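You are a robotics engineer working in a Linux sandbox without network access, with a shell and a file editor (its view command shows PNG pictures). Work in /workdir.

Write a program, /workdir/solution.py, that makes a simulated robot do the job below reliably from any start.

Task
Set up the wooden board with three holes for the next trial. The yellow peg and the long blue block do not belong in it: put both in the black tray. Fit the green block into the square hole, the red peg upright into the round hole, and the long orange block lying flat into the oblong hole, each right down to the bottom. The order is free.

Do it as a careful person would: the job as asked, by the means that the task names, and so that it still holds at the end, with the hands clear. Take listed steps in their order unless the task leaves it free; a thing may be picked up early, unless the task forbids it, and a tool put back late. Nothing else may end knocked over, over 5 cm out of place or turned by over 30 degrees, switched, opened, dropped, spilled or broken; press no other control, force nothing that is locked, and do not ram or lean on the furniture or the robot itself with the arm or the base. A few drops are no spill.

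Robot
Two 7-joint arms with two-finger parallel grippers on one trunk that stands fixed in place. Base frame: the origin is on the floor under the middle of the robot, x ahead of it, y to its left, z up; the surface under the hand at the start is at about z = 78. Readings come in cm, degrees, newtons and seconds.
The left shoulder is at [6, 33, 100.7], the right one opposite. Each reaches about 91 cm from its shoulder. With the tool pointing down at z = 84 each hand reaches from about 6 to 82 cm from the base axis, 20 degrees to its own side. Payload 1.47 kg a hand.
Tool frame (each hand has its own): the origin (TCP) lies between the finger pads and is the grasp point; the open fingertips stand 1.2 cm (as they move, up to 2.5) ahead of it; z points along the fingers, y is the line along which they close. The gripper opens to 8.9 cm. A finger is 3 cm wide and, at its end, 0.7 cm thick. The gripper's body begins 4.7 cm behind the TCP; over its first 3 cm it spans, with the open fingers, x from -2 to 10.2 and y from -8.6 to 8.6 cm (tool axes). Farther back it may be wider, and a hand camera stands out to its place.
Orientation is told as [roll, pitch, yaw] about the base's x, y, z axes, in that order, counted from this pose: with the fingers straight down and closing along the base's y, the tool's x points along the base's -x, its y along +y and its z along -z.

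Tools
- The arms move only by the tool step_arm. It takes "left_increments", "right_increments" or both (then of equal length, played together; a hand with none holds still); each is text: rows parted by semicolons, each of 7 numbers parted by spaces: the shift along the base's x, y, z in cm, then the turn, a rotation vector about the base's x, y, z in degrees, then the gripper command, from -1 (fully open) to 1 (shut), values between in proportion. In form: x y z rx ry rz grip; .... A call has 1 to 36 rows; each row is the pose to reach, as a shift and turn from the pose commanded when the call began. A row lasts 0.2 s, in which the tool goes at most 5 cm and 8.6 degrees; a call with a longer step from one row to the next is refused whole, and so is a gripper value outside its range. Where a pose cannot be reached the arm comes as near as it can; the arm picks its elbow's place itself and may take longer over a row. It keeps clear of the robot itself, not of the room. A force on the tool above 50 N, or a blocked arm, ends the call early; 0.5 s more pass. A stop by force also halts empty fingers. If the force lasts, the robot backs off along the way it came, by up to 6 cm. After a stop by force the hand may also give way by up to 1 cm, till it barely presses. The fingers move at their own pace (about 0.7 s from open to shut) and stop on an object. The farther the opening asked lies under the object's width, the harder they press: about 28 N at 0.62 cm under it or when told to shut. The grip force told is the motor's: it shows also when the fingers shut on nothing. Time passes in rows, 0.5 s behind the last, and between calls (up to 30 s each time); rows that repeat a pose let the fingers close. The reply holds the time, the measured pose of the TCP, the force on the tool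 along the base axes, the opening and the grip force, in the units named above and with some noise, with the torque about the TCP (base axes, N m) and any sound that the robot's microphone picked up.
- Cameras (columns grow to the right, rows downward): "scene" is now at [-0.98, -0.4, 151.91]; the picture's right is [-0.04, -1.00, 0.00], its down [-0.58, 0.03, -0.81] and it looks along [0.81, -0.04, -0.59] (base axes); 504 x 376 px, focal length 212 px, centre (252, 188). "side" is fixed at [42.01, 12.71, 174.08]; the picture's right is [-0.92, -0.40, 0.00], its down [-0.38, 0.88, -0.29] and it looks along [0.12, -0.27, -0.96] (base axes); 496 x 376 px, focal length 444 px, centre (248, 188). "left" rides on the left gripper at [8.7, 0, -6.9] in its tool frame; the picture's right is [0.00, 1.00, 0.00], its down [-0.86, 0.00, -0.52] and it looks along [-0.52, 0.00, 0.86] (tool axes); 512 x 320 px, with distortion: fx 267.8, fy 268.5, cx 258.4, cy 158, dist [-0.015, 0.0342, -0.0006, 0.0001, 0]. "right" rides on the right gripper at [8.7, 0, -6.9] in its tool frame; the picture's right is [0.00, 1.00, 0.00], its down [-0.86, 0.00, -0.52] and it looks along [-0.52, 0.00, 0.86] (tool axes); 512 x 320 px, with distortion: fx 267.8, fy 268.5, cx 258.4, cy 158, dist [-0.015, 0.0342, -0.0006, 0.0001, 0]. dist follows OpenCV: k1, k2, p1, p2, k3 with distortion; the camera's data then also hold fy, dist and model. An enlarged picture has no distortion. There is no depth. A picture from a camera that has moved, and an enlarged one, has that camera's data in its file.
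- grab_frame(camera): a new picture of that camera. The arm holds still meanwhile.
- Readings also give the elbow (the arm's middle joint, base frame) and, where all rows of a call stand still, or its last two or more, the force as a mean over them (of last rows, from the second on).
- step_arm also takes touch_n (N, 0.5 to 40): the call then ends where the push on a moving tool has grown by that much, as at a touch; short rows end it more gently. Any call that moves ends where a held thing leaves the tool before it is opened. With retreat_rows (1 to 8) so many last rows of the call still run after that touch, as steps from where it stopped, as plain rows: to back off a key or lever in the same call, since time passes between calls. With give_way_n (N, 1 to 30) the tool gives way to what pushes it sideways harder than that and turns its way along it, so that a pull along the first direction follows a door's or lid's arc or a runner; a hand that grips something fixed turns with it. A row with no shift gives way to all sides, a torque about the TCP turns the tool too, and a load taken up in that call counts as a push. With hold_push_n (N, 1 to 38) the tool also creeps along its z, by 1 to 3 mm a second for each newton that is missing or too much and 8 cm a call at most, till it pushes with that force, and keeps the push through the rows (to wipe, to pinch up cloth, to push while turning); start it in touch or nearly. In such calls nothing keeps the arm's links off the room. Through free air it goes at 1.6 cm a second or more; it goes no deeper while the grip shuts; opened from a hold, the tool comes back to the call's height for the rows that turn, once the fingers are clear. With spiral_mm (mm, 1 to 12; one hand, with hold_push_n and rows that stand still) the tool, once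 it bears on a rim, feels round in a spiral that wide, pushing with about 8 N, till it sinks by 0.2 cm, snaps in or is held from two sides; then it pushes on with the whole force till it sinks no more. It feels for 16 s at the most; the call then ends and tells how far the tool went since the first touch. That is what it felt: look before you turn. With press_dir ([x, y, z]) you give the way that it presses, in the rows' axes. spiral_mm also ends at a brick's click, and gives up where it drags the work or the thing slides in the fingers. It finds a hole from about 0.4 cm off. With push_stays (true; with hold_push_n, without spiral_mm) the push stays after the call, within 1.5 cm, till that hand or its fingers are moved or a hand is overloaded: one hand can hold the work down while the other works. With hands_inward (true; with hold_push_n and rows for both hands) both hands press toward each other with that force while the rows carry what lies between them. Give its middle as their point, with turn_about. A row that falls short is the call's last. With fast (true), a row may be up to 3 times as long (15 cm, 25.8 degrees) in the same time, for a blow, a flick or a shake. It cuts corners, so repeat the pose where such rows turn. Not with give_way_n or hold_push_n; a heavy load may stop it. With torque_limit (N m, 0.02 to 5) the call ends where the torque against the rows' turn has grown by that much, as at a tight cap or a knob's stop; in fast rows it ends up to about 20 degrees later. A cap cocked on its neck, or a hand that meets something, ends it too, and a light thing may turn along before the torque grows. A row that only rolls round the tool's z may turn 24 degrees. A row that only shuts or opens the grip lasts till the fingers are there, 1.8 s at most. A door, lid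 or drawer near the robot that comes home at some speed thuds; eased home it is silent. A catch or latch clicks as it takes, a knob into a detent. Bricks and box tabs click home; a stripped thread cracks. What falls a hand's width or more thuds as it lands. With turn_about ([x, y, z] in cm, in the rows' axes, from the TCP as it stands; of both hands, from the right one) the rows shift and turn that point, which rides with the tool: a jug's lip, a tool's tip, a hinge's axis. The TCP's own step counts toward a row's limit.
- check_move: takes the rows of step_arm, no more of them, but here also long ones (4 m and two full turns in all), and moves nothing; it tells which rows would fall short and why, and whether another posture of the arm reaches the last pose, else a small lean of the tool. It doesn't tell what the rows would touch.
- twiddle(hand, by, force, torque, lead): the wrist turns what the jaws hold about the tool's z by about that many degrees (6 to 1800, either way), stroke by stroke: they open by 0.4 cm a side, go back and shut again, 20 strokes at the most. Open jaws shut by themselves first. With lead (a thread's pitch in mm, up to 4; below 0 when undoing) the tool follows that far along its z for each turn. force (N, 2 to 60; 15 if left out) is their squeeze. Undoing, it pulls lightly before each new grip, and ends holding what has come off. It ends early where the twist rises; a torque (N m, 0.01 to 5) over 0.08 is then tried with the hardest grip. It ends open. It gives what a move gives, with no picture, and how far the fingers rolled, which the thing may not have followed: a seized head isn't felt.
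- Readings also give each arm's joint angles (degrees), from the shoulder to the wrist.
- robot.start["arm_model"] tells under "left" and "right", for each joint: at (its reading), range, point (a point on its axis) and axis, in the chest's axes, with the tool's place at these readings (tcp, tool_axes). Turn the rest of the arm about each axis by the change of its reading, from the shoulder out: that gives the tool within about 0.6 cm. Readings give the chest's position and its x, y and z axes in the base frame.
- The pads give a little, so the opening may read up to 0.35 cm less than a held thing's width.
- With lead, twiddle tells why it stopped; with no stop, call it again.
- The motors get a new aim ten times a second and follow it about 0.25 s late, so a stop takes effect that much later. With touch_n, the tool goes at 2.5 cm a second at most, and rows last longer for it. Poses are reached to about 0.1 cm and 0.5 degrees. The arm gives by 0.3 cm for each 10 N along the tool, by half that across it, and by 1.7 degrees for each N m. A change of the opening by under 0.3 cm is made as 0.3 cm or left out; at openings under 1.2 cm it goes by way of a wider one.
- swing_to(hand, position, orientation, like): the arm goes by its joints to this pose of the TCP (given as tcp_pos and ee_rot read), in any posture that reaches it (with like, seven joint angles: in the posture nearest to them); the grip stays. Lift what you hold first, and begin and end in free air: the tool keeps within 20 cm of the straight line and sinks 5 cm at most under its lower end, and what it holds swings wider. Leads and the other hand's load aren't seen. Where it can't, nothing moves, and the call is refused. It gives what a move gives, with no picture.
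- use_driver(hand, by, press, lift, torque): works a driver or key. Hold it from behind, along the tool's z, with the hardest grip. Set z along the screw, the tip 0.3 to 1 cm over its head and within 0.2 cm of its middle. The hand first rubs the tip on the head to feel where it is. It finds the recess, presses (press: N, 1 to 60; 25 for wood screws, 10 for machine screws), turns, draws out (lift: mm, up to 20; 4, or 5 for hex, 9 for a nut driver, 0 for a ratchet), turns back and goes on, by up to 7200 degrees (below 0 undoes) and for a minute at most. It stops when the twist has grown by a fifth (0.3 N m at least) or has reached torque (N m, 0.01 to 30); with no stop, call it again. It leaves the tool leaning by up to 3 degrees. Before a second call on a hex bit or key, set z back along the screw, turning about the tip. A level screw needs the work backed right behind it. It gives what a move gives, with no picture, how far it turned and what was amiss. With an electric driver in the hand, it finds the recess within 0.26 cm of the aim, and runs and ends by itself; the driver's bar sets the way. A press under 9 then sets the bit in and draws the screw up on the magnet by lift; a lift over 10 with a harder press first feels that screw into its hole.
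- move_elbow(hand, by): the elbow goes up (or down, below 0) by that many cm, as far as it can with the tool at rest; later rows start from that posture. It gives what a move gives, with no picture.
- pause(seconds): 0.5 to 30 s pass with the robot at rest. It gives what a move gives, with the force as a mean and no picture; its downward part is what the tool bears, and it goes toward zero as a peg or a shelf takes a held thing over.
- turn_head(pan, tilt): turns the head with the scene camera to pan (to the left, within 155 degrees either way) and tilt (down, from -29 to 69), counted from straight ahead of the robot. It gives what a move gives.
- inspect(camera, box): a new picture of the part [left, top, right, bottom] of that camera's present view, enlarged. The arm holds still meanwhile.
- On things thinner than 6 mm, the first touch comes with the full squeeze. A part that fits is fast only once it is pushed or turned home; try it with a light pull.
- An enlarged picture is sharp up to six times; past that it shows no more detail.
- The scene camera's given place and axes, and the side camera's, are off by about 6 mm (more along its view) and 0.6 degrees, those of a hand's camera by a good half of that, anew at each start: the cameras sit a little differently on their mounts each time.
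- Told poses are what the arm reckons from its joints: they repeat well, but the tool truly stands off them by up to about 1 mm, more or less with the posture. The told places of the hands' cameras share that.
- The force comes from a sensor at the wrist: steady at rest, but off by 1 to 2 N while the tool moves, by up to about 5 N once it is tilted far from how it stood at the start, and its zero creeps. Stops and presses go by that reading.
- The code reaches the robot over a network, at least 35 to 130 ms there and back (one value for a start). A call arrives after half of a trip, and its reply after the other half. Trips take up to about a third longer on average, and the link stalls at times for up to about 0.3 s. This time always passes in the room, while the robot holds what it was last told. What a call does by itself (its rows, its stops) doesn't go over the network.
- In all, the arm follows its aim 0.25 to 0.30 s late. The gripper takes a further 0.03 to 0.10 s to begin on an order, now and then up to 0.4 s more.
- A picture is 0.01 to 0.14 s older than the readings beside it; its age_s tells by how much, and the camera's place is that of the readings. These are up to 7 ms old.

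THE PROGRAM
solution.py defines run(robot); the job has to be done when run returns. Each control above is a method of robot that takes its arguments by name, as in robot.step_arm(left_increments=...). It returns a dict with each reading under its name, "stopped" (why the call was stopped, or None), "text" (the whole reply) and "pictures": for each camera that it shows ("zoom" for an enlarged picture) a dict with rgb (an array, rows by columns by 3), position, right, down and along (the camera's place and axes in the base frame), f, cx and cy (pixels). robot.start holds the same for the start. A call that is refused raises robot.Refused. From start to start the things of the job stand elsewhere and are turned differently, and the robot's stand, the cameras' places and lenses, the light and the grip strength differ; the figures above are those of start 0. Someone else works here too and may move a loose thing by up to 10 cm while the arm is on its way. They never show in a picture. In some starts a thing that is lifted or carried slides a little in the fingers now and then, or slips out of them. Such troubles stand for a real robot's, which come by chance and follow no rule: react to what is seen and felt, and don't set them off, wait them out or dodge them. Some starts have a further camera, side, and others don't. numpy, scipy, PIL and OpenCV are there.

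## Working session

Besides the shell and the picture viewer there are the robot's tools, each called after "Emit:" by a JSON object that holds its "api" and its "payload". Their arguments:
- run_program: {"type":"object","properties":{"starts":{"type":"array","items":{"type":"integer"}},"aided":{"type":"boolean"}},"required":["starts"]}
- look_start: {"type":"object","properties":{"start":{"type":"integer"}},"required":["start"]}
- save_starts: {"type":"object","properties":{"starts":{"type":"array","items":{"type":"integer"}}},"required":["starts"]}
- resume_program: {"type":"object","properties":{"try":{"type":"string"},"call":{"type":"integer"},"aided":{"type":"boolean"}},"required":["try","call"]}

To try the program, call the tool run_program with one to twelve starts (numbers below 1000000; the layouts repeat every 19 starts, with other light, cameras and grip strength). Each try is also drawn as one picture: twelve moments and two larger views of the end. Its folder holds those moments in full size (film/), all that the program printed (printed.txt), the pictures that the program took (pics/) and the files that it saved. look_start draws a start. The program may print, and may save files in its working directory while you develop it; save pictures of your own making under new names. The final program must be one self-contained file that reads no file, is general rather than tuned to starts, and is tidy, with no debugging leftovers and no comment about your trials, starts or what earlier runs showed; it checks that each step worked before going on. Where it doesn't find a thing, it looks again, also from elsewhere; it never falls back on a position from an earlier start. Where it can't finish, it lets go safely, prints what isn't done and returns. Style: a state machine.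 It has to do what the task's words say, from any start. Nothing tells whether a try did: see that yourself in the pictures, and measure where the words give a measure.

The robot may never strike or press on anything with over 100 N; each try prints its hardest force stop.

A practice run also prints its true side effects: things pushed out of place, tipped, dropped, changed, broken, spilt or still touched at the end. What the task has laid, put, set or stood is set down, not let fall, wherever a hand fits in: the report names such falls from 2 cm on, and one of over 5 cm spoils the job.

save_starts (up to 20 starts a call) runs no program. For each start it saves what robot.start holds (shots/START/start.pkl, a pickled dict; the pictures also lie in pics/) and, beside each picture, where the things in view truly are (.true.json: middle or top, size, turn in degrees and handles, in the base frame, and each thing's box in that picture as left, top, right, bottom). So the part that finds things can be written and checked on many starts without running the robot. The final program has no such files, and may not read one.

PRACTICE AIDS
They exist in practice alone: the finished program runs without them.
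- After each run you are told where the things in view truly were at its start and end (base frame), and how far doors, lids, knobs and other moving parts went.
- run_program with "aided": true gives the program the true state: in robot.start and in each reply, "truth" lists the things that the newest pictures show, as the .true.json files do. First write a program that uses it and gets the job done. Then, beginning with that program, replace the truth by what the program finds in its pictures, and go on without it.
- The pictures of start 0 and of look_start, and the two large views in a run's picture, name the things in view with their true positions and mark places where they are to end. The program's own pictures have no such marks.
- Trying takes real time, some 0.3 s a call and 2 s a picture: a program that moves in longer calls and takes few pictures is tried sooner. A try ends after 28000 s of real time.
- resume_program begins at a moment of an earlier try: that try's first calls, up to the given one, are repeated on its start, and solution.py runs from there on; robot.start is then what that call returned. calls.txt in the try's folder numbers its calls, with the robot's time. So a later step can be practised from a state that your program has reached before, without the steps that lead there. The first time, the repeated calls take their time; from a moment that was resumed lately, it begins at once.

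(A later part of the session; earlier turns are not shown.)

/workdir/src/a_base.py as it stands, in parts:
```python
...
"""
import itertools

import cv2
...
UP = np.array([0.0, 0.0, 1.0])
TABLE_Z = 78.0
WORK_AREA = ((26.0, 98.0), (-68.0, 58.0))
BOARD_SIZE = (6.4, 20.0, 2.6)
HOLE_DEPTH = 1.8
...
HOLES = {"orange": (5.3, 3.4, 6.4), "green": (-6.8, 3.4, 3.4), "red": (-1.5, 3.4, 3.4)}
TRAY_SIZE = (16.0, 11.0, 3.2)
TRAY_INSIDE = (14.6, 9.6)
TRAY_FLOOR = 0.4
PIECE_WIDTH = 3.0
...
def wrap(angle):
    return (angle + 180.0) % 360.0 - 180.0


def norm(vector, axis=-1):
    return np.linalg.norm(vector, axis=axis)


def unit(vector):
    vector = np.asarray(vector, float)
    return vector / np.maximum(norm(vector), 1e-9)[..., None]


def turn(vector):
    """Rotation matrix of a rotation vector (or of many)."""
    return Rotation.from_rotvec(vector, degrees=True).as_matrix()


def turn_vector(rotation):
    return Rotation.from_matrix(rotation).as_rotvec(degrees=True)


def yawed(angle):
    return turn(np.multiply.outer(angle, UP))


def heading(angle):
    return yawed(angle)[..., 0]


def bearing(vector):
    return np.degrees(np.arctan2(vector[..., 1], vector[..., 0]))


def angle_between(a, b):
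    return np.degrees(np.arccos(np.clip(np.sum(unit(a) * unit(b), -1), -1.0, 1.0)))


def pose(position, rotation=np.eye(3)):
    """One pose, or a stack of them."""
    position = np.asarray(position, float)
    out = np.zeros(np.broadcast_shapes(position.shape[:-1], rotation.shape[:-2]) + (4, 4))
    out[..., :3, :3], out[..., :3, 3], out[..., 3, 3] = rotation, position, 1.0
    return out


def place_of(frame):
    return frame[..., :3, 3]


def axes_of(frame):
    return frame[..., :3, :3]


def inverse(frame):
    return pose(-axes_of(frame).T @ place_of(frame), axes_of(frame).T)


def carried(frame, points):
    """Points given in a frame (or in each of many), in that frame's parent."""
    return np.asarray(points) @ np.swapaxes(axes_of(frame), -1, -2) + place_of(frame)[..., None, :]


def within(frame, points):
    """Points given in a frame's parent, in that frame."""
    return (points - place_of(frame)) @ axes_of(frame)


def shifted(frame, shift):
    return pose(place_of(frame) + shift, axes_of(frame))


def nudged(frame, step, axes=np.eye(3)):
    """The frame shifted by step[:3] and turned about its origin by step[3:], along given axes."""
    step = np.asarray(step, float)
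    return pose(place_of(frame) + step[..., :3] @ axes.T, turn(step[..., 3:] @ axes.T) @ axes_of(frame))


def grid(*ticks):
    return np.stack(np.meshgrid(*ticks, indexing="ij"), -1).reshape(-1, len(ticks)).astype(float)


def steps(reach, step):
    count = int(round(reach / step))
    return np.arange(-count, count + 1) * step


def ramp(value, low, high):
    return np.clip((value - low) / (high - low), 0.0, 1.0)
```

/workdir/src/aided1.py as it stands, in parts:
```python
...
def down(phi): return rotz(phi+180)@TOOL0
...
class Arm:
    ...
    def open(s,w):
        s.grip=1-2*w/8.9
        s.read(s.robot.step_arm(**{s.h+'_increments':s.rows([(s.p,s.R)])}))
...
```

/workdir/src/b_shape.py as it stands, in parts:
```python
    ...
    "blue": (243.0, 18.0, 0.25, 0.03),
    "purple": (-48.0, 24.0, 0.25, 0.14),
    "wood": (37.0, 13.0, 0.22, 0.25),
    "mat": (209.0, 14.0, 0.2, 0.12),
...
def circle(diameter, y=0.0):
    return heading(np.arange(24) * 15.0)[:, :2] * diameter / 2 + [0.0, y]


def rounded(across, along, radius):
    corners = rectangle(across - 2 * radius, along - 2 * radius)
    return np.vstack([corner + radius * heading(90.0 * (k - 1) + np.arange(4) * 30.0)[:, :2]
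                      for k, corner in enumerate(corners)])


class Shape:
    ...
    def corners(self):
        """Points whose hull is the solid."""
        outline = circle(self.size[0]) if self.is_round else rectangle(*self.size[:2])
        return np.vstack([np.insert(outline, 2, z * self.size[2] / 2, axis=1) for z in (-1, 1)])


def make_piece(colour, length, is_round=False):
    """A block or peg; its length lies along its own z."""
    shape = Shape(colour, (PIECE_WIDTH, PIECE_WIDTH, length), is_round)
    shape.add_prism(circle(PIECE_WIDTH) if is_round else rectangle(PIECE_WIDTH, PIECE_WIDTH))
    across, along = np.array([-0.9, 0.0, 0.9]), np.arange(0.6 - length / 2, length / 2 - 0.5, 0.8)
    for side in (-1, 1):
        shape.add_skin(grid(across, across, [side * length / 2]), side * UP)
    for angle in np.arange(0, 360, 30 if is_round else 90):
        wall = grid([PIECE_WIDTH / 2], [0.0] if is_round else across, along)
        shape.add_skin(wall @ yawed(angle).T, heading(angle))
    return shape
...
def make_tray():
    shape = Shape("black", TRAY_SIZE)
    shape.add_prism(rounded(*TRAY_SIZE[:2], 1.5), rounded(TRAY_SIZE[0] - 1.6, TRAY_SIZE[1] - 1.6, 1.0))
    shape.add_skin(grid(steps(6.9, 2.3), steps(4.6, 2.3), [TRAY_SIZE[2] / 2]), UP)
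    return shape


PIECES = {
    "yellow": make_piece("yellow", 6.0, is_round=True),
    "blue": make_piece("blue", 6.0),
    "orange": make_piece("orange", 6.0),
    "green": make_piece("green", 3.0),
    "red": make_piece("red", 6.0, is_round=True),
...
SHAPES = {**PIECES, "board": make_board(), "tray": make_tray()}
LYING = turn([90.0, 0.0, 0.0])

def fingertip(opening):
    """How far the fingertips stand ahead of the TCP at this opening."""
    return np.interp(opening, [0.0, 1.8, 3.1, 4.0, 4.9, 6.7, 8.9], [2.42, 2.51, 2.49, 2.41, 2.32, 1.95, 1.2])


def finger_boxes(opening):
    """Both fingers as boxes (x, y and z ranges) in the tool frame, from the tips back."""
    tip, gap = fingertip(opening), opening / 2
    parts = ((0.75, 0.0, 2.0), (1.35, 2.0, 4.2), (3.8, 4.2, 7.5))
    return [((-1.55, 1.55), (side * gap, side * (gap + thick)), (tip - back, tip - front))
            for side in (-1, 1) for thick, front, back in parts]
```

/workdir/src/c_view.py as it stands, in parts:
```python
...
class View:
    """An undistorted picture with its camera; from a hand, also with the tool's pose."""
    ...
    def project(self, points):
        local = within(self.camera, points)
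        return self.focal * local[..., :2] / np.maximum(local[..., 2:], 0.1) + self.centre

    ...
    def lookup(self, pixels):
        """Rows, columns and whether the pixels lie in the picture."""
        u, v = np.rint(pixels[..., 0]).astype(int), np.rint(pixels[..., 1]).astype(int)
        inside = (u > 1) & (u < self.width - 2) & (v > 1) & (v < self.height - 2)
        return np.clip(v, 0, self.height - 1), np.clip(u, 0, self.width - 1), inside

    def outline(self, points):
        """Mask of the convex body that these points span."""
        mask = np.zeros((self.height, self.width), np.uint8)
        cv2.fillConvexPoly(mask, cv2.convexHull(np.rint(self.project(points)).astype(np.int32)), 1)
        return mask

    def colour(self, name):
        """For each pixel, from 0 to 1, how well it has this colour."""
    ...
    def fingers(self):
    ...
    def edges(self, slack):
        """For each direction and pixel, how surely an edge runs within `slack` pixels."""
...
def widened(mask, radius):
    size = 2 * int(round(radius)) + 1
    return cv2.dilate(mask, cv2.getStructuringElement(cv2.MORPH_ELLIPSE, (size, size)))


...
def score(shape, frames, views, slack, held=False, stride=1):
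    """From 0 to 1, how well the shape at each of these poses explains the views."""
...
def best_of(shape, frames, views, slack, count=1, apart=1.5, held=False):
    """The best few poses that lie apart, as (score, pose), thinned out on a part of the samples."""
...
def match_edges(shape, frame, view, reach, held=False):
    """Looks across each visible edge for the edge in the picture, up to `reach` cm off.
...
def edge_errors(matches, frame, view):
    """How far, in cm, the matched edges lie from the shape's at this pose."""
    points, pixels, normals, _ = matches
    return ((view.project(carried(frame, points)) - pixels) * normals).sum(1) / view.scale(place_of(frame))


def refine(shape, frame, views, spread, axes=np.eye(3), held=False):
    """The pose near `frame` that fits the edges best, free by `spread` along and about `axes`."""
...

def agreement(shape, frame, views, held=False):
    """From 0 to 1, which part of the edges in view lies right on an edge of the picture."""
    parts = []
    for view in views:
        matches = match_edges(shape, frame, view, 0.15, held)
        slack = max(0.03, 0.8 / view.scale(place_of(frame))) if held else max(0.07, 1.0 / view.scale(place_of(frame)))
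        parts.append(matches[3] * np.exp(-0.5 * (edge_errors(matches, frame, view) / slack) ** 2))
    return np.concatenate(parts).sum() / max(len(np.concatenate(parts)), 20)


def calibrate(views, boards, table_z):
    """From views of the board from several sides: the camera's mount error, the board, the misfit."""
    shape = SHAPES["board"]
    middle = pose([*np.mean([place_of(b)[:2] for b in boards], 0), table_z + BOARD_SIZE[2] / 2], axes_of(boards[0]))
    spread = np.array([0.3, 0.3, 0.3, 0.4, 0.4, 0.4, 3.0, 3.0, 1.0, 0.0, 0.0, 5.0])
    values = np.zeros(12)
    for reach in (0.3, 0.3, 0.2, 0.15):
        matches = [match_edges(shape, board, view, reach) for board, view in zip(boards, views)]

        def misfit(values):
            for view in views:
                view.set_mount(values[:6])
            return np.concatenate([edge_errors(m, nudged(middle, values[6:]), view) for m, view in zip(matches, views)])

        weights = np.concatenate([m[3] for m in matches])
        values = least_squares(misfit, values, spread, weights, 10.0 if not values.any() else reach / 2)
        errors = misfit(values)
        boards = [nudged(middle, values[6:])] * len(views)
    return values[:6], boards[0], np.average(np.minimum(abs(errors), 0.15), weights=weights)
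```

```bash
cd /workdir && cp -r src src_v0 && python - <<'E'
import re
def sub(path,a,b):
    s=open(path).read(); assert s.count(a)==1,(path,a,s.count(a)); open(path,'w').write(s.replace(a,b))
sub('src/a_base.py','import itertools\n','import collections\nimport copy\nimport itertools\n')
sub('src/a_base.py','TRAY_SIZE = (16.0, 11.0, 3.2)','TRAY_SIZE = (16.8, 11.8, 3.2)')
sub('src/b_shape.py','rounded(*TRAY_SIZE[:2], 1.5), rounded(TRAY_SIZE[0] - 1.6, TRAY_SIZE[1] - 1.6, 1.0))','rounded(*TRAY_SIZE[:2], 1.4), rounded(*np.add(TRAY_INSIDE, 0.4), 1.0))')
sub('src/b_shape.py','    "purple": (-48.0, 24.0, 0.25, 0.14),\n','')
sub('src/b_shape.py','''for z in (-1, 1)])

''','''for z in (-1, 1)])

    def half_extents(self, rotation):
        """Half the size of the box round the turned solid (or round each of many)."""
        return abs(self.corners() @ np.swapaxes(rotation, -1, -2)).max(-2)

    def above(self, frame, height):
        """The part of the shape that, at this pose, lies above a height."""
        part = copy.copy(self)
        part.edges, part.skin = (rows[carried(frame, rows[:, :3])[:, 2] > height] for rows in (self.edges, self.skin))
        return part

''')
s=open('src/c_view.py').read()
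a=s.index('def agreement'); b=s.index('def calibrate')
s=s[:a]+'''def agreement(shape, frame, views, held=False):
    """From 0 to 1, which part of the edges in view lies right on an edge of the picture."""
    parts = []
    for view in views:
        matches = match_edges(shape, frame, view, 0.15, held)
        slack = max(0.03 if held else 0.07, 0.9 / view.scale(place_of(frame)))
        parts.append(matches[3] * np.exp(-0.5 * (edge_errors(matches, frame, view) / slack) ** 2))
    parts = np.concatenate(parts)
    return parts.sum() / max(len(parts), 20 if held else 6)


def agreement_both_ways(shape, frame, views):
    """The poorer agreement of the edges that run lengthwise and those that run crosswise."""
    def of_edges_along(axis):
        part = copy.copy(shape)
        part.edges = shape.edges[abs(shape.edges[:, 3 + axis]) > 0.7]
        return agreement(part, frame, views)

    return min(of_edges_along(0), of_edges_along(1))


'''+s[b:]
open('src/c_view.py','w').write(s)
E
cat > src/d_find.py <<'E'


# ------------------------------------------------------------ finding things

def stances(shape):
    """The ways in which a shape can rest on something level, as stacks of rotations."""
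    if shape.colour not in PIECES:
        return [yawed(np.arange(0, 360 if shape.colour == "wood" else 180, 3.75))]
    standing = yawed(np.zeros(1) if shape.is_round else np.arange(0, 90, 7.5))
    return [standing] + [yawed(np.arange(0, 180, 7.5)) @ LYING] * int(shape.size[2] > PIECE_WIDTH)


def coloured_at(shape, points, views):
    """Which points lie in some view, and look like the shape in every view that shows them."""
    fits, shown = np.ones(len(points), bool), np.zeros(len(points), bool)
    for view in views:
        v, u, inside = view.lookup(view.project(points))
        seen = inside & ~view.fingers()[v, u]
        scale = view.scale(np.append(place_of(view.camera)[:2], TABLE_Z))
        match = widened(view.colour(shape.colour), scale * (0.1 if shape.colour in PIECES else 1.7))
        fits &= ~seen | (match[v, u] > 0.5)
        shown |= seen
    return fits & shown


def fit_level(shape, frame, views):
    """The score and the pose of a shape that is shifted and turned on its level to fit best."""
    is_upright_peg = shape.is_round and abs(frame[2, 2]) > 0.95
    frame = refine(shape, frame, views, (0.5, 0.5, 0.0, 0.0, 0.0, 0.0 if is_upright_peg else 5.0))
    return score(shape, frame[None], views, 0.1 if shape.colour in PIECES else 0.25)[0], frame


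def fit_free(shape, frame, views):
    """The score and the pose of a piece that is also lifted and tilted to fit best."""
    spread = (0.5, 0.5, 0.5, 6.0, 6.0, 0.0 if shape.is_round else 6.0)
    frame = refine(shape, frame, views, spread, axes_of(frame))
    return score(shape, frame[None], views, 0.1)[0], frame


def track(shape, frame, views, reach, swing):
    """The score and the pose of a shape that has at most shifted by `reach` and turned by `swing`."""
    moves = grid(steps(reach, 0.4), steps(reach, 0.4), [0.0], [0.0], [0.0], steps(swing, 3.0))
    return fit_level(shape, best_of(shape, nudged(frame, moves), views, 0.25)[0][1], views)


def around(point, reach):
    return tuple((middle - reach, middle + reach) for middle in point[:2])


def best_first(found):
    return sorted(found, key=lambda item: -item[0])


def find_held(shape, view, expected):
    """The score and the pose, in the tool frame, of a piece that may have slid between the pads."""
    found = []
    for pitch in steps(40.0, 8.0):
        moves = grid(steps(1.2, 0.3), [0.0], np.arange(-1.2, 2.5, 0.3), [0.0], [pitch], [0.0])
        _, frame = best_of(shape, view.tool @ nudged(expected, moves), [view], 0.15, held=True)[0]
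        frame = refine(shape, frame, [view], (0.5, 0.1, 0.5, 0.3, 5.0, 0.7), axes_of(view.tool), held=True)
        turned = norm(turn_vector(axes_of(frame) @ axes_of(view.tool @ expected).T))
        found.append((agreement(shape, frame, [view], held=True) - turned / 500, frame))
    _, frame = best_first(found)[0]
    return score(shape, frame[None], [view], 0.1, held=True)[0], inverse(view.tool) @ frame


def box_distance(local, half):
    return (abs(local) - half).max(-1)


def clutter(points, views, own=None):
    """From 0 to 1, how surely something stands at each point: no view shows the bare table behind it."""
    filled, shown = np.ones(points.shape[:-1]), np.zeros(points.shape[:-1], bool)
    for view in views:
        v, u, inside = view.lookup(view.project(points))
        seen = inside & ~view.fingers()[v, u]
        if own is not None:
            seen &= widened(view.outline(own), 3)[v, u] == 0
        bare = np.maximum(view.colour("mat"), 0.8 * view.colour("wood"))
        filled = np.where(seen, np.minimum(filled, 1 - bare[v, u]), filled)
        shown |= seen
    return np.where(shown, filled, 0.1)


class Scene:
    """What is known of the things on the table."""

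    def __init__(self):
        self.table_z = TABLE_Z
        self.known = {}
        self.unsure = set()
        self.leads = {name: [] for name in SHAPES}
        self.overview = []

    def note(self, name, frame, sure=True):
        """Records a thing's pose; the pieces in a holder go along with it."""
        if name in HOLDERS and name in self.known and name not in self.unsure:
            for piece in [p for p in PIECES if p in self.known and self.is_over(name, self.known[p])]:
                self.note(piece, frame @ inverse(self.known[name]) @ self.known[piece], piece not in self.unsure)
        self.known[name], self.leads[name] = frame, [place_of(frame)]
        (self.unsure.discard if sure else self.unsure.add)(name)

    def is_over(self, holder, frame):
        return box_distance(within(self.known[holder], place_of(frame))[:2], SHAPES[holder].size[:2] / 2) < 0

    def seat(self, name):
        """The pose of a piece that is right down in its hole."""
        rotation = LYING if name == "orange" else np.eye(3)
        height = BOARD_SIZE[2] / 2 - HOLE_DEPTH + SHAPES[name].half_extents(rotation)[2]
        return self.known["board"] @ pose([0.0, HOLES[name][0], height], rotation)

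    def is_set_like_seat(self, name, rotation, slack):
        board, shape = axes_of(self.known["board"]), SHAPES[name]
        wanted = shape.half_extents(board.T @ axes_of(self.seat(name)))
        return abs(shape.half_extents(board.T @ rotation) - wanted).max(-1) < slack

    def is_in_place(self, name, frame):
        if name in HOLES:
            off = place_of(frame) - place_of(self.seat(name))
            return norm(off[:2]) < 0.6 and off[2] < 0.35 and self.is_set_like_seat(name, axes_of(frame), 0.3)
        local = within(self.known["tray"], carried(frame, SHAPES[name].corners()))
        lowest = local[:, 2].min() + TRAY_SIZE[2] / 2
        return lowest < TRAY_FLOOR + 0.6 and box_distance(local[:, :2], np.array(TRAY_SIZE[:2]) / 2).max() < 0

    def in_sight(self, shape, frame):
        """The shape without the part of it that is sunk in the board."""
        if shape.colour in PIECES and "board" in self.known and self.is_over("board", frame):
            return shape.above(frame, self.table_z + BOARD_SIZE[2] + 0.1)
        return shape

    def supports(self, spots):
        """The heights on which a piece may rest, each with the spots to which it applies."""
        levels, on_table = [], np.ones(len(spots), bool)
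        spots = np.insert(spots, 2, self.table_z, axis=1)
        if "board" in self.known:
            local = within(self.known["board"], spots)[:, :2]
            outside = box_distance(local, np.array(BOARD_SIZE[:2]) / 2)
            in_hole = [box_distance(local - [0, y], np.divide(size, 2)) < 0 for y, *size in HOLES.values()]
            levels += [(BOARD_SIZE[2], outside < 0), (BOARD_SIZE[2] - HOLE_DEPTH, np.any(in_hole, 0))]
            on_table &= outside > -1
        if "tray" in self.known:
            in_tray = box_distance(within(self.known["tray"], spots)[:, :2], np.array(TRAY_INSIDE) / 2) < 0
            levels.append((TRAY_FLOOR, in_tray))
            on_table &= ~in_tray
        return levels + [(0.0, on_table)]

    def search(self, shape, views, area=WORK_AREA, count=1):
        """The best level poses of a shape in these views, as (score, pose), best first."""
        is_piece = shape.colour in PIECES
        step = 0.3 if is_piece else 0.5
        spots = grid(*(np.arange(low, high, step) for low, high in area))
        levels = self.supports(spots) if is_piece else [(0.0, np.ones(len(spots), bool))]
        found = []
        for rotations, (height, where) in itertools.product(stances(shape), levels):
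            middles = np.insert(spots[where], 2, self.table_z + height + shape.half_extents(rotations[0])[2], axis=1)
            middles = middles[coloured_at(shape, middles, views)]
            if len(middles):
                frames = pose(middles[:, None], rotations).reshape(-1, 4, 4)
                part = self.in_sight(shape, frames[0]) if height > TRAY_FLOOR else shape
                found += [(*hit, part) for hit in best_of(part, frames, views, 0.6 * step, count)]
        return best_first([fit_level(part, frame, views) for _, frame, part in best_first(found)[:2 * count + 1]])

    def search_tilted(self, shape, views, area):
        """The best poses of a piece that may lean on something, as (score, pose)."""
        middles = grid(*(np.arange(low, high, 0.5) for low, high in area), self.table_z + np.arange(1.5, 7.0, 0.5))
        for offset in np.vstack([np.eye(3), -np.eye(3)]):
            middles = middles[coloured_at(shape, middles + offset, views)]
        if not len(middles):
            return []
        spins = [0.0] if shape.is_round else np.arange(0, 90, 18)
        angles = grid(np.arange(0, 360, 15), np.arange(10, 91, 16), spins)
        frames = pose(middles[::1 + len(middles) // 250, None], Rotation.from_euler("ZYZ", angles, degrees=True).as_matrix())
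        rough = best_of(shape, frames.reshape(-1, 4, 4), views, 0.3, count=6, apart=0.4)
        return [fit_free(shape, fit_free(shape, frame, views)[1], views) for _, frame in rough]

    def find(self, name, views, area):
        """The pose of a thing in close views, or None."""
        shape = SHAPES[name]
        found = self.search(shape, views, area)[:1]
        if name in PIECES:
            found += [(quality - 0.08, frame) for _, level in found
                      for quality, frame in [fit_free(self.in_sight(shape, level), level, views)]]
            if not found or best_first(found)[0][0] < CLEAR_SCORE:
                found += [(quality - 0.1, frame) for quality, frame in self.search_tilted(shape, views, area)]
        for quality, frame in best_first(found)[:1]:
            if quality > LEAST_SCORE and quality > self.rival_score(shape, frame, views):
                return frame
        return None

    def rival_score(self, shape, frame, views):
        """How well a square block would explain what was taken for a lying peg."""
        if not shape.is_round or abs(frame[2, 2]) > 0.95:
            return 0.0
        found = self.search(make_piece(shape.colour, shape.size[2]), views, around(place_of(frame), 2.0))
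        return found[0][0] if found else 0.0

    def room(self, points, without=(), doubt=None):
        """The least distance of a set of points (or of each of many) from the table and the known things.

        Things whose place is unsure are left out, or with `doubt` taken as that much larger."""
        least = points[..., 2] - self.table_z
        for name, frame in self.known.items():
            if name in without or (doubt is None and name in PIECES and name in self.unsure):
                continue
            local = within(frame, points)
            distance = box_distance(local, SHAPES[name].size / 2)
            if name == "tray":
                hollow = box_distance(local - (TRAY_FLOOR + TRAY_SIZE[2] / 2) * UP, [*np.divide(TRAY_INSIDE, 2), TRAY_SIZE[2]])
                distance = np.maximum(distance, -hollow)
            least = np.minimum(least, distance - (doubt if doubt and name in self.unsure else 0.0))
        return least.min(-1)
E
cat > src/e_arm.py <<'E'


# ---------------------------------------------------------------------- arms

SIDES = {"left": 1.0, "right": -1.0}
TOOL_AT_ZERO = np.diag([-1.0, 1.0, -1.0])
WIDE_OPEN, AJAR = 8.9, 4.4
FULL_STRETCH = 63.8
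MOST_TWIST = 140.0
TRAVEL_Z = TABLE_Z + 14.0


class Fault(Exception):
    """A move was stopped, or fell short."""


class Slip(Exception):
    """The held piece has left the fingers."""


def pointing(twist, lean=np.zeros(3)):
    """The tool's axes with the fingers down and the camera toward `twist`, then leaned."""
    return turn(lean) @ yawed(np.add(twist, 180.0)) @ TOOL_AT_ZERO


def leaning(toward, angle):
    """The rotation vector that swings the fingertips toward a heading."""
    return np.cross(heading(toward), UP) * angle


def attitude(tool):
    """The twist and the lean of a tool pose (or of many), as `pointing` takes them."""
    forward = tool[..., :3, 2]
    lean = unit(np.cross(-UP, forward)) * angle_between(-UP, forward)[..., None]
    return bearing(np.einsum("...ji,...j->...i", turn(lean), tool[..., :3, 0])), lean


def zoom_box(picture, middle, zoom):
    """The part of a camera's view, about a pixel, that fills the picture at this zoom."""
    size = np.array(np.shape(picture["rgb"])[1::-1])
    half = size / 2 / max(zoom, 1.0)
    middle = np.clip(middle, half, size - half)
    return [int(round(edge)) for edge in (*(middle - half), *(middle + half))]


class Arm:
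    """One arm with its gripper and its hand camera."""

    def __init__(self, robot, hand):
        self.robot, self.hand, self.side = robot, hand, SIDES[hand]
        self.shoulder = np.array([6.0, 33.0 * self.side, 100.7])
        self.asked_opening, self.loaded, self.parked = WIDE_OPEN, False, False
        self.mount, self.calibrated = np.zeros(6), False
        self.read(robot.start)

    def read(self, reply):
        angles = reply[self.hand + "_ee_rot"]
        rotation = Rotation.from_euler("xyz", angles, degrees=True).as_matrix() @ TOOL_AT_ZERO
        self.tool, self.opening = pose(reply[self.hand + "_tcp_pos"], rotation), reply[self.hand + "_grip_width"]

    # What the arm can reach.

    def azimuth(self, point):
        return bearing(point - self.shoulder)

    def distance(self, point):
        return norm((point - self.shoulder)[:2])

    def stretch(self, tool):
        """How far the wrist joint is from the shoulder at this tool pose (or at each of many)."""
        forward = tool[..., :3, 2]
        reach = place_of(tool) - 24.7 * forward - self.shoulder
        return norm(reach - 7.6 * unit(reach - forward * (reach * forward).sum(-1, keepdims=True)))

    def wrist_twist(self, tool):
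        return wrap(attitude(tool)[0] - self.azimuth(place_of(tool)))

    def strain(self, tools):
        """A cost for tool poses near the limits of the arm, and infinite beyond them."""
        stretch, twist = self.stretch(tools), abs(self.wrist_twist(tools))
        cost = 2.0 * ramp(stretch, FULL_STRETCH - 2.5, FULL_STRETCH) ** 2 + (twist / 120.0) ** 2
        return np.where((stretch > FULL_STRETCH) | (twist > MOST_TWIST), np.inf, cost)

    def can_follow(self, path):
        reply = self.robot.check_move(**self.rows(path))
        return "every row is in reach" in reply["text"].lower()

    # Moves.

    def rows(self, path):
        grip = 1 - 2 * self.asked_opening / WIDE_OPEN
        rows = np.hstack([place_of(path) - place_of(self.tool), turn_vector(axes_of(path) @ axes_of(self.tool).T)])
        return {self.hand + "_increments": ";".join(" ".join(f"{v:.3f}" for v in (*row, grip)) for row in rows)}

    def path(self, goal, step=4.0):
        """Poses on the straight way to a goal, along which the wrist turns within its range."""
        ends = np.array([self.tool, goal])
        twists, leans = self.azimuth(place_of(ends)) + self.wrist_twist(ends), attitude(ends)[1]
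        length, swing = norm(place_of(goal) - place_of(self.tool)), abs(twists[1] - twists[0]) + norm(leans[1] - leans[0])
        count = 1 + int(1.25 * max(length / step, swing / 7.5))
        share = np.arange(1, count + 1) / count
        share = (share + share ** 2 * (3 - 2 * share)) / 2
        blend = np.stack([1 - share, share], 1)
        return pose(blend @ place_of(ends), pointing(blend @ twists, blend @ leans))

    def follow(self, path, **guards):
        """Moves through these poses, and tells whether one of the guards ended the move."""
        self.parked = False
        for start in range(0, len(path), 36):
            reply = self.robot.step_arm(**self.rows(path[start:start + 36]), **guards)
            self.read(reply)
            if self.loaded and (not self.grips() or "left the tool" in (reply["stopped"] or "")):
                raise Slip
            if reply["stopped"] and not guards:
                raise Fault(reply["stopped"])
            if reply["stopped"]:
                return True
        return False

    def is_at(self, goal, slack=0.4):
        turned = norm(turn_vector(axes_of(goal) @ axes_of(self.tool).T))
        return norm(place_of(goal) - place_of(self.tool)) < slack and turned < 6 * slack

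    def move(self, goal, step=4.0):
        self.follow(self.path(goal, step))

    def feel_toward(self, goal):
        """Moves gently, and tells whether something was touched on the way."""
        return self.follow(self.path(goal, 0.3), touch_n=4.0)

    def rise(self):
        """Goes up to where the empty hand is clear of everything on the table."""
        if place_of(self.tool)[2] < TRAVEL_Z - 1:
            self.move(shifted(self.tool, (TRAVEL_Z - place_of(self.tool)[2]) * UP))

    def swing(self, goal):
        """Goes by the joints, into the posture with the elbow up."""
        like = [-self.side * self.azimuth(place_of(goal)), 15, 0, 110, 0, 80, self.side * self.wrist_twist(goal)]
        angles = Rotation.from_matrix(axes_of(goal) @ TOOL_AT_ZERO).as_euler("xyz", degrees=True)
        self.read(self.robot.swing_to(hand=self.hand, position=place_of(goal).tolist(),
                                      orientation=angles.tolist(), like=[float(angle) for angle in like]))
        self.parked = False

    def travel(self, goal):
        """Goes to a pose high over the table: straight if that works, else by the joints."""
        if self.loaded or (norm(place_of(goal) - place_of(self.tool)) < 40 and self.can_follow(self.path(goal)[-36:])):
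            return self.move(goal)
        try:
            self.swing(goal)
        except self.robot.Refused:
            self.move(goal)

    def park(self):
        """Goes out to the side, where it hides nothing and leaves room for the other arm."""
        if not self.parked:
            self.rise()
            spot = np.array([38.0, 60.0 * self.side, 108.0])
            goal = pose(spot, pointing(self.azimuth(spot)))
            try:
                self.swing(goal)
            except self.robot.Refused:
                self.move(goal)
            self.parked = True

    def set_opening(self, opening):
        if opening != self.asked_opening:
            self.asked_opening, self.loaded = opening, False
            self.follow(self.tool[None])

    def grips(self):
        return abs(self.opening - PIECE_WIDTH) < 0.45

    # Pictures.

    def view(self, zoom=1.0, middle=(256, 160)):
        box = zoom_box(self.robot.start["pictures"][self.hand], middle, zoom)
        picture = self.robot.inspect(camera=self.hand, box=box)["pictures"]["zoom"]
        return View(picture, self.tool, self.opening, self.mount)

    def look_at(self, target, twist=0.0, pitch=0.0, distance=17.0, zoom=1.0):
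        """A view of a point from above, with the wrist twisted so far; the tool leans if the point is far."""
        outward = self.azimuth(target)
        aim = np.array([1.5 if self.loaded else -2.5, 0.0, distance])
        for lean in range(0, 60, 4):
            rotation = turn(leaning(outward, lean)) @ pointing(outward + twist, leaning(outward + twist, pitch))
            goal = pose(target - rotation @ aim, rotation)
            goal[2, 3] = max(goal[2, 3], TRAVEL_Z + (4.0 if self.loaded else -1.0))
            if self.stretch(goal) < FULL_STRETCH - 2:
                break
        self.travel(goal)
        return self.view(zoom, (256, 130))

    def look_around(self, target, zoom=1.0):
        """Two views of a point, from both sides."""
        first = 50.0 if self.wrist_twist(self.tool) > 0 else -50.0
        return [self.look_at(target, twist, zoom=zoom) for twist in (first, -first)]
E
cat > src/f_plan.py <<'E'


# ------------------------------------------------------------------ planning

PITCHES = (-42.0, -15.0, 0.0, 8.0, 16.0, 24.0, 32.0, 40.0, 48.0)
REACHES = (1.1, 0.7, 0.3, -0.1, -0.4)
CARRY_HEIGHT = 4.6
FACES_DOWN = turn([[0, 0, 0], [180, 0, 0], [90, 0, 0], [-90, 0, 0], [0, 90, 0], [0, -90, 0]])

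# `tool` is the pose to close at, `grip` the piece's pose in that tool, `target` where it can be taken.
Grasp = collections.namedtuple("Grasp", "cost tool grip target")


def filled(box, spacing=1.5):
    return grid(*(np.linspace(low, high, 1 + int(np.ceil(abs(high - low) / spacing))) for low, high in box))


def gripper_points(opening):
    """Points all over the fingers, the body and the camera, in the tool frame."""
    body = (((-2.0, 10.2), (-2.5, 2.5), (-7.7, -4.7)), ((-3.8, 3.8), (-6.5, 6.5), (-10.7, -7.7)))
    return np.vstack([filled(box) for box in finger_boxes(opening)[:2] + finger_boxes(opening)[3:5]]
                     + [filled(box, 3.0) for box in finger_boxes(opening)[2::3] + list(body)])


def piece_points(shape):
    return np.vstack([shape.corners(), shape.skin[:, :3]])


def tightness(room, wanted):
    """A cost for less room than is wanted, and infinite for none."""
    return np.where(room < 0.03, np.inf, 3.0 * ramp(-room, -wanted, 0.0) ** 2)


def pitch_of(tools):
    """By how much the tool is swung about its closing line, camera upward."""
    return np.degrees(np.arctan2(tools[..., 2, 0], -tools[..., 2, 2]))


def free_spots(scene, name, near):
    """A few bare places in reach of both hands, to set a piece down for a new grip."""
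    spots = grid(np.arange(36.0, 61.0, 4.0), steps(24.0, 4.0), [scene.table_z])
    disc = np.vstack([np.insert(circle(size), 2, 1.5, axis=1) for size in (3.0, 8.0, 13.0)])
    cost = (10.0 * clutter(spots[:, None] + disc, scene.overview).mean(1) + norm(spots - near) / 25.0
            + tightness(scene.room(spots[:, None] + disc, [name], doubt=1.5), 1.4))
    return spots[np.argsort(cost)[:6]]


def resting_poses(scene, name, target, near):
    """The poses that a piece may be given on the board, in the tray or on the table, with their costs."""
    shape = SHAPES[name]
    rotations = (yawed(np.arange(0.0, 360.0, 15.0))[:, None] @ FACES_DOWN).reshape(-1, 3, 3)
    if target != "table":
        rotations = axes_of(scene.known[target]) @ rotations
    if target == "board":
        frames = pose(place_of(scene.seat(name)), rotations[scene.is_set_like_seat(name, rotations, 0.1)])
        return frames, np.zeros(len(frames))
    heights = shape.half_extents(rotations)[:, 2]
    if target == "tray":
        spots = carried(scene.known["tray"], grid([-3.6, 3.6], steps(1.0, 1.0), [TRAY_FLOOR - TRAY_SIZE[2] / 2]))
        costs = np.zeros(len(rotations))
    else:
        spots = free_spots(scene, name, near)
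        wanted = shape.half_extents(axes_of(scene.seat(name)))[2] if name in HOLES else heights
        costs = 6.0 * (abs(heights - wanted) > 0.5)
    return pose(spots[:, None] + np.outer(heights, UP), rotations).reshape(-1, 4, 4), np.tile(costs, len(spots))


def best_placing(arm, scene, name, grip, target, resting, start, give=1.1):
    """The cost and the tool's pose to set a held piece down.

    The fingers may meet the board when the piece is still `give` short of the bottom of its hole."""
    frames, costs = resting
    tools = frames @ inverse(grip)
    pitch, (lowest, highest) = pitch_of(tools), ((-25.0, 48.0) if target == "board" else (-52.0, 56.0))
    use = (abs(tools[:, 2, 1]) < 0.3) & (pitch > lowest) & (pitch < highest)
    frames, tools, costs = frames[use], tools[use], costs[use] + abs(pitch[use]) / 60.0
    if not use.any():
        return np.inf, None
    costs += (np.maximum(arm.strain(tools), arm.strain(shifted(tools, CARRY_HEIGHT * UP)))
              + norm(place_of(tools) - place_of(start)) / 30.0
              + abs(wrap(attitude(tools)[0] - attitude(start)[0])) / 150.0)
    points = carried(shifted(tools, (give if target == "board" else 0.4) * UP), gripper_points(AJAR))
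    costs += tightness(scene.room(points, [name]), 0.6)
    if target == "table":
        costs += low_clutter(scene, points, scene.overview)
    piece = carried(shifted(frames, 1.5 * UP), piece_points(SHAPES[name]))
    costs += tightness(scene.room(piece, [name] + ["board"] * (target == "board")), 2.5 if target == "tray" else 1.0)
    return costs.min(), tools[costs.argmin()]


def low_clutter(scene, points, views, own=None):
    """A cost for gripper points that come down among things of which only pictures tell."""
    weights = np.interp(points[..., 2] - scene.table_z, [3.2, 4.0, 7.0, 8.0], [1.0, 0.1, 0.1, 0.0])
    return np.minimum((clutter(points, views, own) * weights).sum(-1) / 3.0, 6.0)


def squared_poses(shape, piece):
    """The piece's pose told in all the ways that have a nearly level closing line as their y."""
    if not shape.is_round:
        spins = yawed(np.arange(0.0, 360.0, 90.0))
        if shape.size[2] == PIECE_WIDTH:
            spins = np.vstack([spins, turn([[90.0, 0.0, 0.0], [-90.0, 0.0, 0.0]])])
    elif abs(piece[2, 2]) > 0.95:
        spins = yawed(np.arange(0.0, 360.0, 15.0))
    else:
        spins = yawed(bearing(piece[2, :3]) + np.array([0.0, 180.0]))
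    frames = piece @ pose(np.zeros(3), spins)
    return frames[abs(frames[:, 2, 1]) < 0.75]


def grasp_options(arm, scene, name, views):
    """Yields, for each kind of grip, its costs, tool poses and grips along all closing lines."""
    shape, frames = SHAPES[name], squared_poses(SHAPES[name], scene.known[name])
    axis, closing = scene.known[name][:3, 2], frames[:, :3, 1]
    upright = shape.size[2] > PIECE_WIDTH and abs(axis[2]) > 0.7
    offsets = [1.4 * np.sign(axis[2])] if upright else [0.0] if shape.size[2] == PIECE_WIDTH else [-1.4, 0.0, 1.4]
    level = unit(np.cross(UP, closing))
    own = carried(scene.known[name], shape.corners())
    for pitch, reach, offset in itertools.product(PITCHES, REACHES, offsets):
        rotations = turn(closing * pitch) @ np.stack([level, closing, np.cross(level, closing)], -1)
        along = 1.0 if upright else np.sign(level @ axis)[:, None]
        pinch = place_of(frames) + offset * along * axis
        tools = pose(pinch + (reach - fingertip(PIECE_WIDTH)) * rotations[..., 2], rotations)
        overlap = reach * np.cos(np.radians(pitch)) + 1.5 * abs(np.sin(np.radians(pitch)))
        if shape.is_round and not upright and overlap < 0.6:
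            continue
        points = carried(tools, gripper_points(AJAR))
        costs = (np.maximum(arm.strain(tools), arm.strain(shifted(tools, 8.0 * UP)))
                 + tightness(scene.room(points, [name]), 0.6) + low_clutter(scene, points, views, own)
                 + abs(pitch) / 30.0 + 0.6 * (REACHES[0] - reach) + 0.7 * abs(offset) * (not upright)
                 + 3.0 * abs(closing[:, 2]))
        yield costs, tools, np.array([inverse(tool) @ frame for tool, frame in zip(tools, frames)])


def plan_grasp(arm, scene, name, views, failed):
    """The best grasp from which the piece can go to its place, or else to a spot for a new grip; or None."""
    options = []
    for costs, tools, grips in grasp_options(arm, scene, name, views):
        for tool in failed:
            costs += 4.0 * (norm(place_of(tools) - place_of(tool)) < 3.0) * (abs(tools[:, :3, 1] @ tool[:3, 1]) > 0.9)
        options += [(costs[k], tools[k], grips[k]) for k in np.argsort(costs)[:3] if np.isfinite(costs[k])]
    best = Grasp(np.inf, None, None, None)
    for target, detour in ((HOLDER[name], 0.0), ("table", 8.0)):
        resting = resting_poses(scene, name, target, place_of(scene.known[name]))
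        for cost, tool, grip in sorted(options, key=lambda option: option[0]):
            if cost + detour > best.cost:
                break
            cost += detour + best_placing(arm, scene, name, grip, target, resting, tool)[0]
            if cost < best.cost:
                best = Grasp(cost, tool, grip, target)
    return best if np.isfinite(best.cost) else None


def carrying_path(arm, scene, name, grip, goal):
    """A low way, over whatever stands on it, from the tool's pose to above a goal."""
    points = np.vstack([gripper_points(PIECE_WIDTH), carried(grip, piece_points(SHAPES[name]))])
    path = np.array([arm.tool, *arm.path(goal, 2.5)])
    path[:, 2, 3] += scene.table_z + CARRY_HEIGHT - carried(path, points)[..., 2].min(1)
    for _ in range(12):
        path[:, 2, 3] += 0.5 * (scene.room(carried(path, points), [name], doubt=1.0) < 0.8)
    apart = np.maximum(abs(np.subtract.outer(*[np.arange(len(path))] * 2)) - 1, 0)
    path[:, 2, 3] = (path[:, 2, 3] - 1.5 * apart).max(1)
    return np.vstack([arm.path(path[0], 2.0), path[1:]])
E
python - <<'E'
def sub(path,a,b):
    s=open(path).read(); assert s.count(a)==1,(path,a,s.count(a)); open(path,'w').write(s.replace(a,b))
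sub('/workdir/src/b_shape.py','LYING = turn(','HOLDERS = ("board", "tray")\nHOLDER = {name: "board" if name in HOLES else "tray" for name in PIECES}\nLYING = turn(')
sub('/workdir/src/d_find.py','finding things\n\n','finding things\n\nLEAST_SCORE, CLEAR_SCORE = 0.35, 0.55\n\n\n')
E
```

```text
(no output)
```

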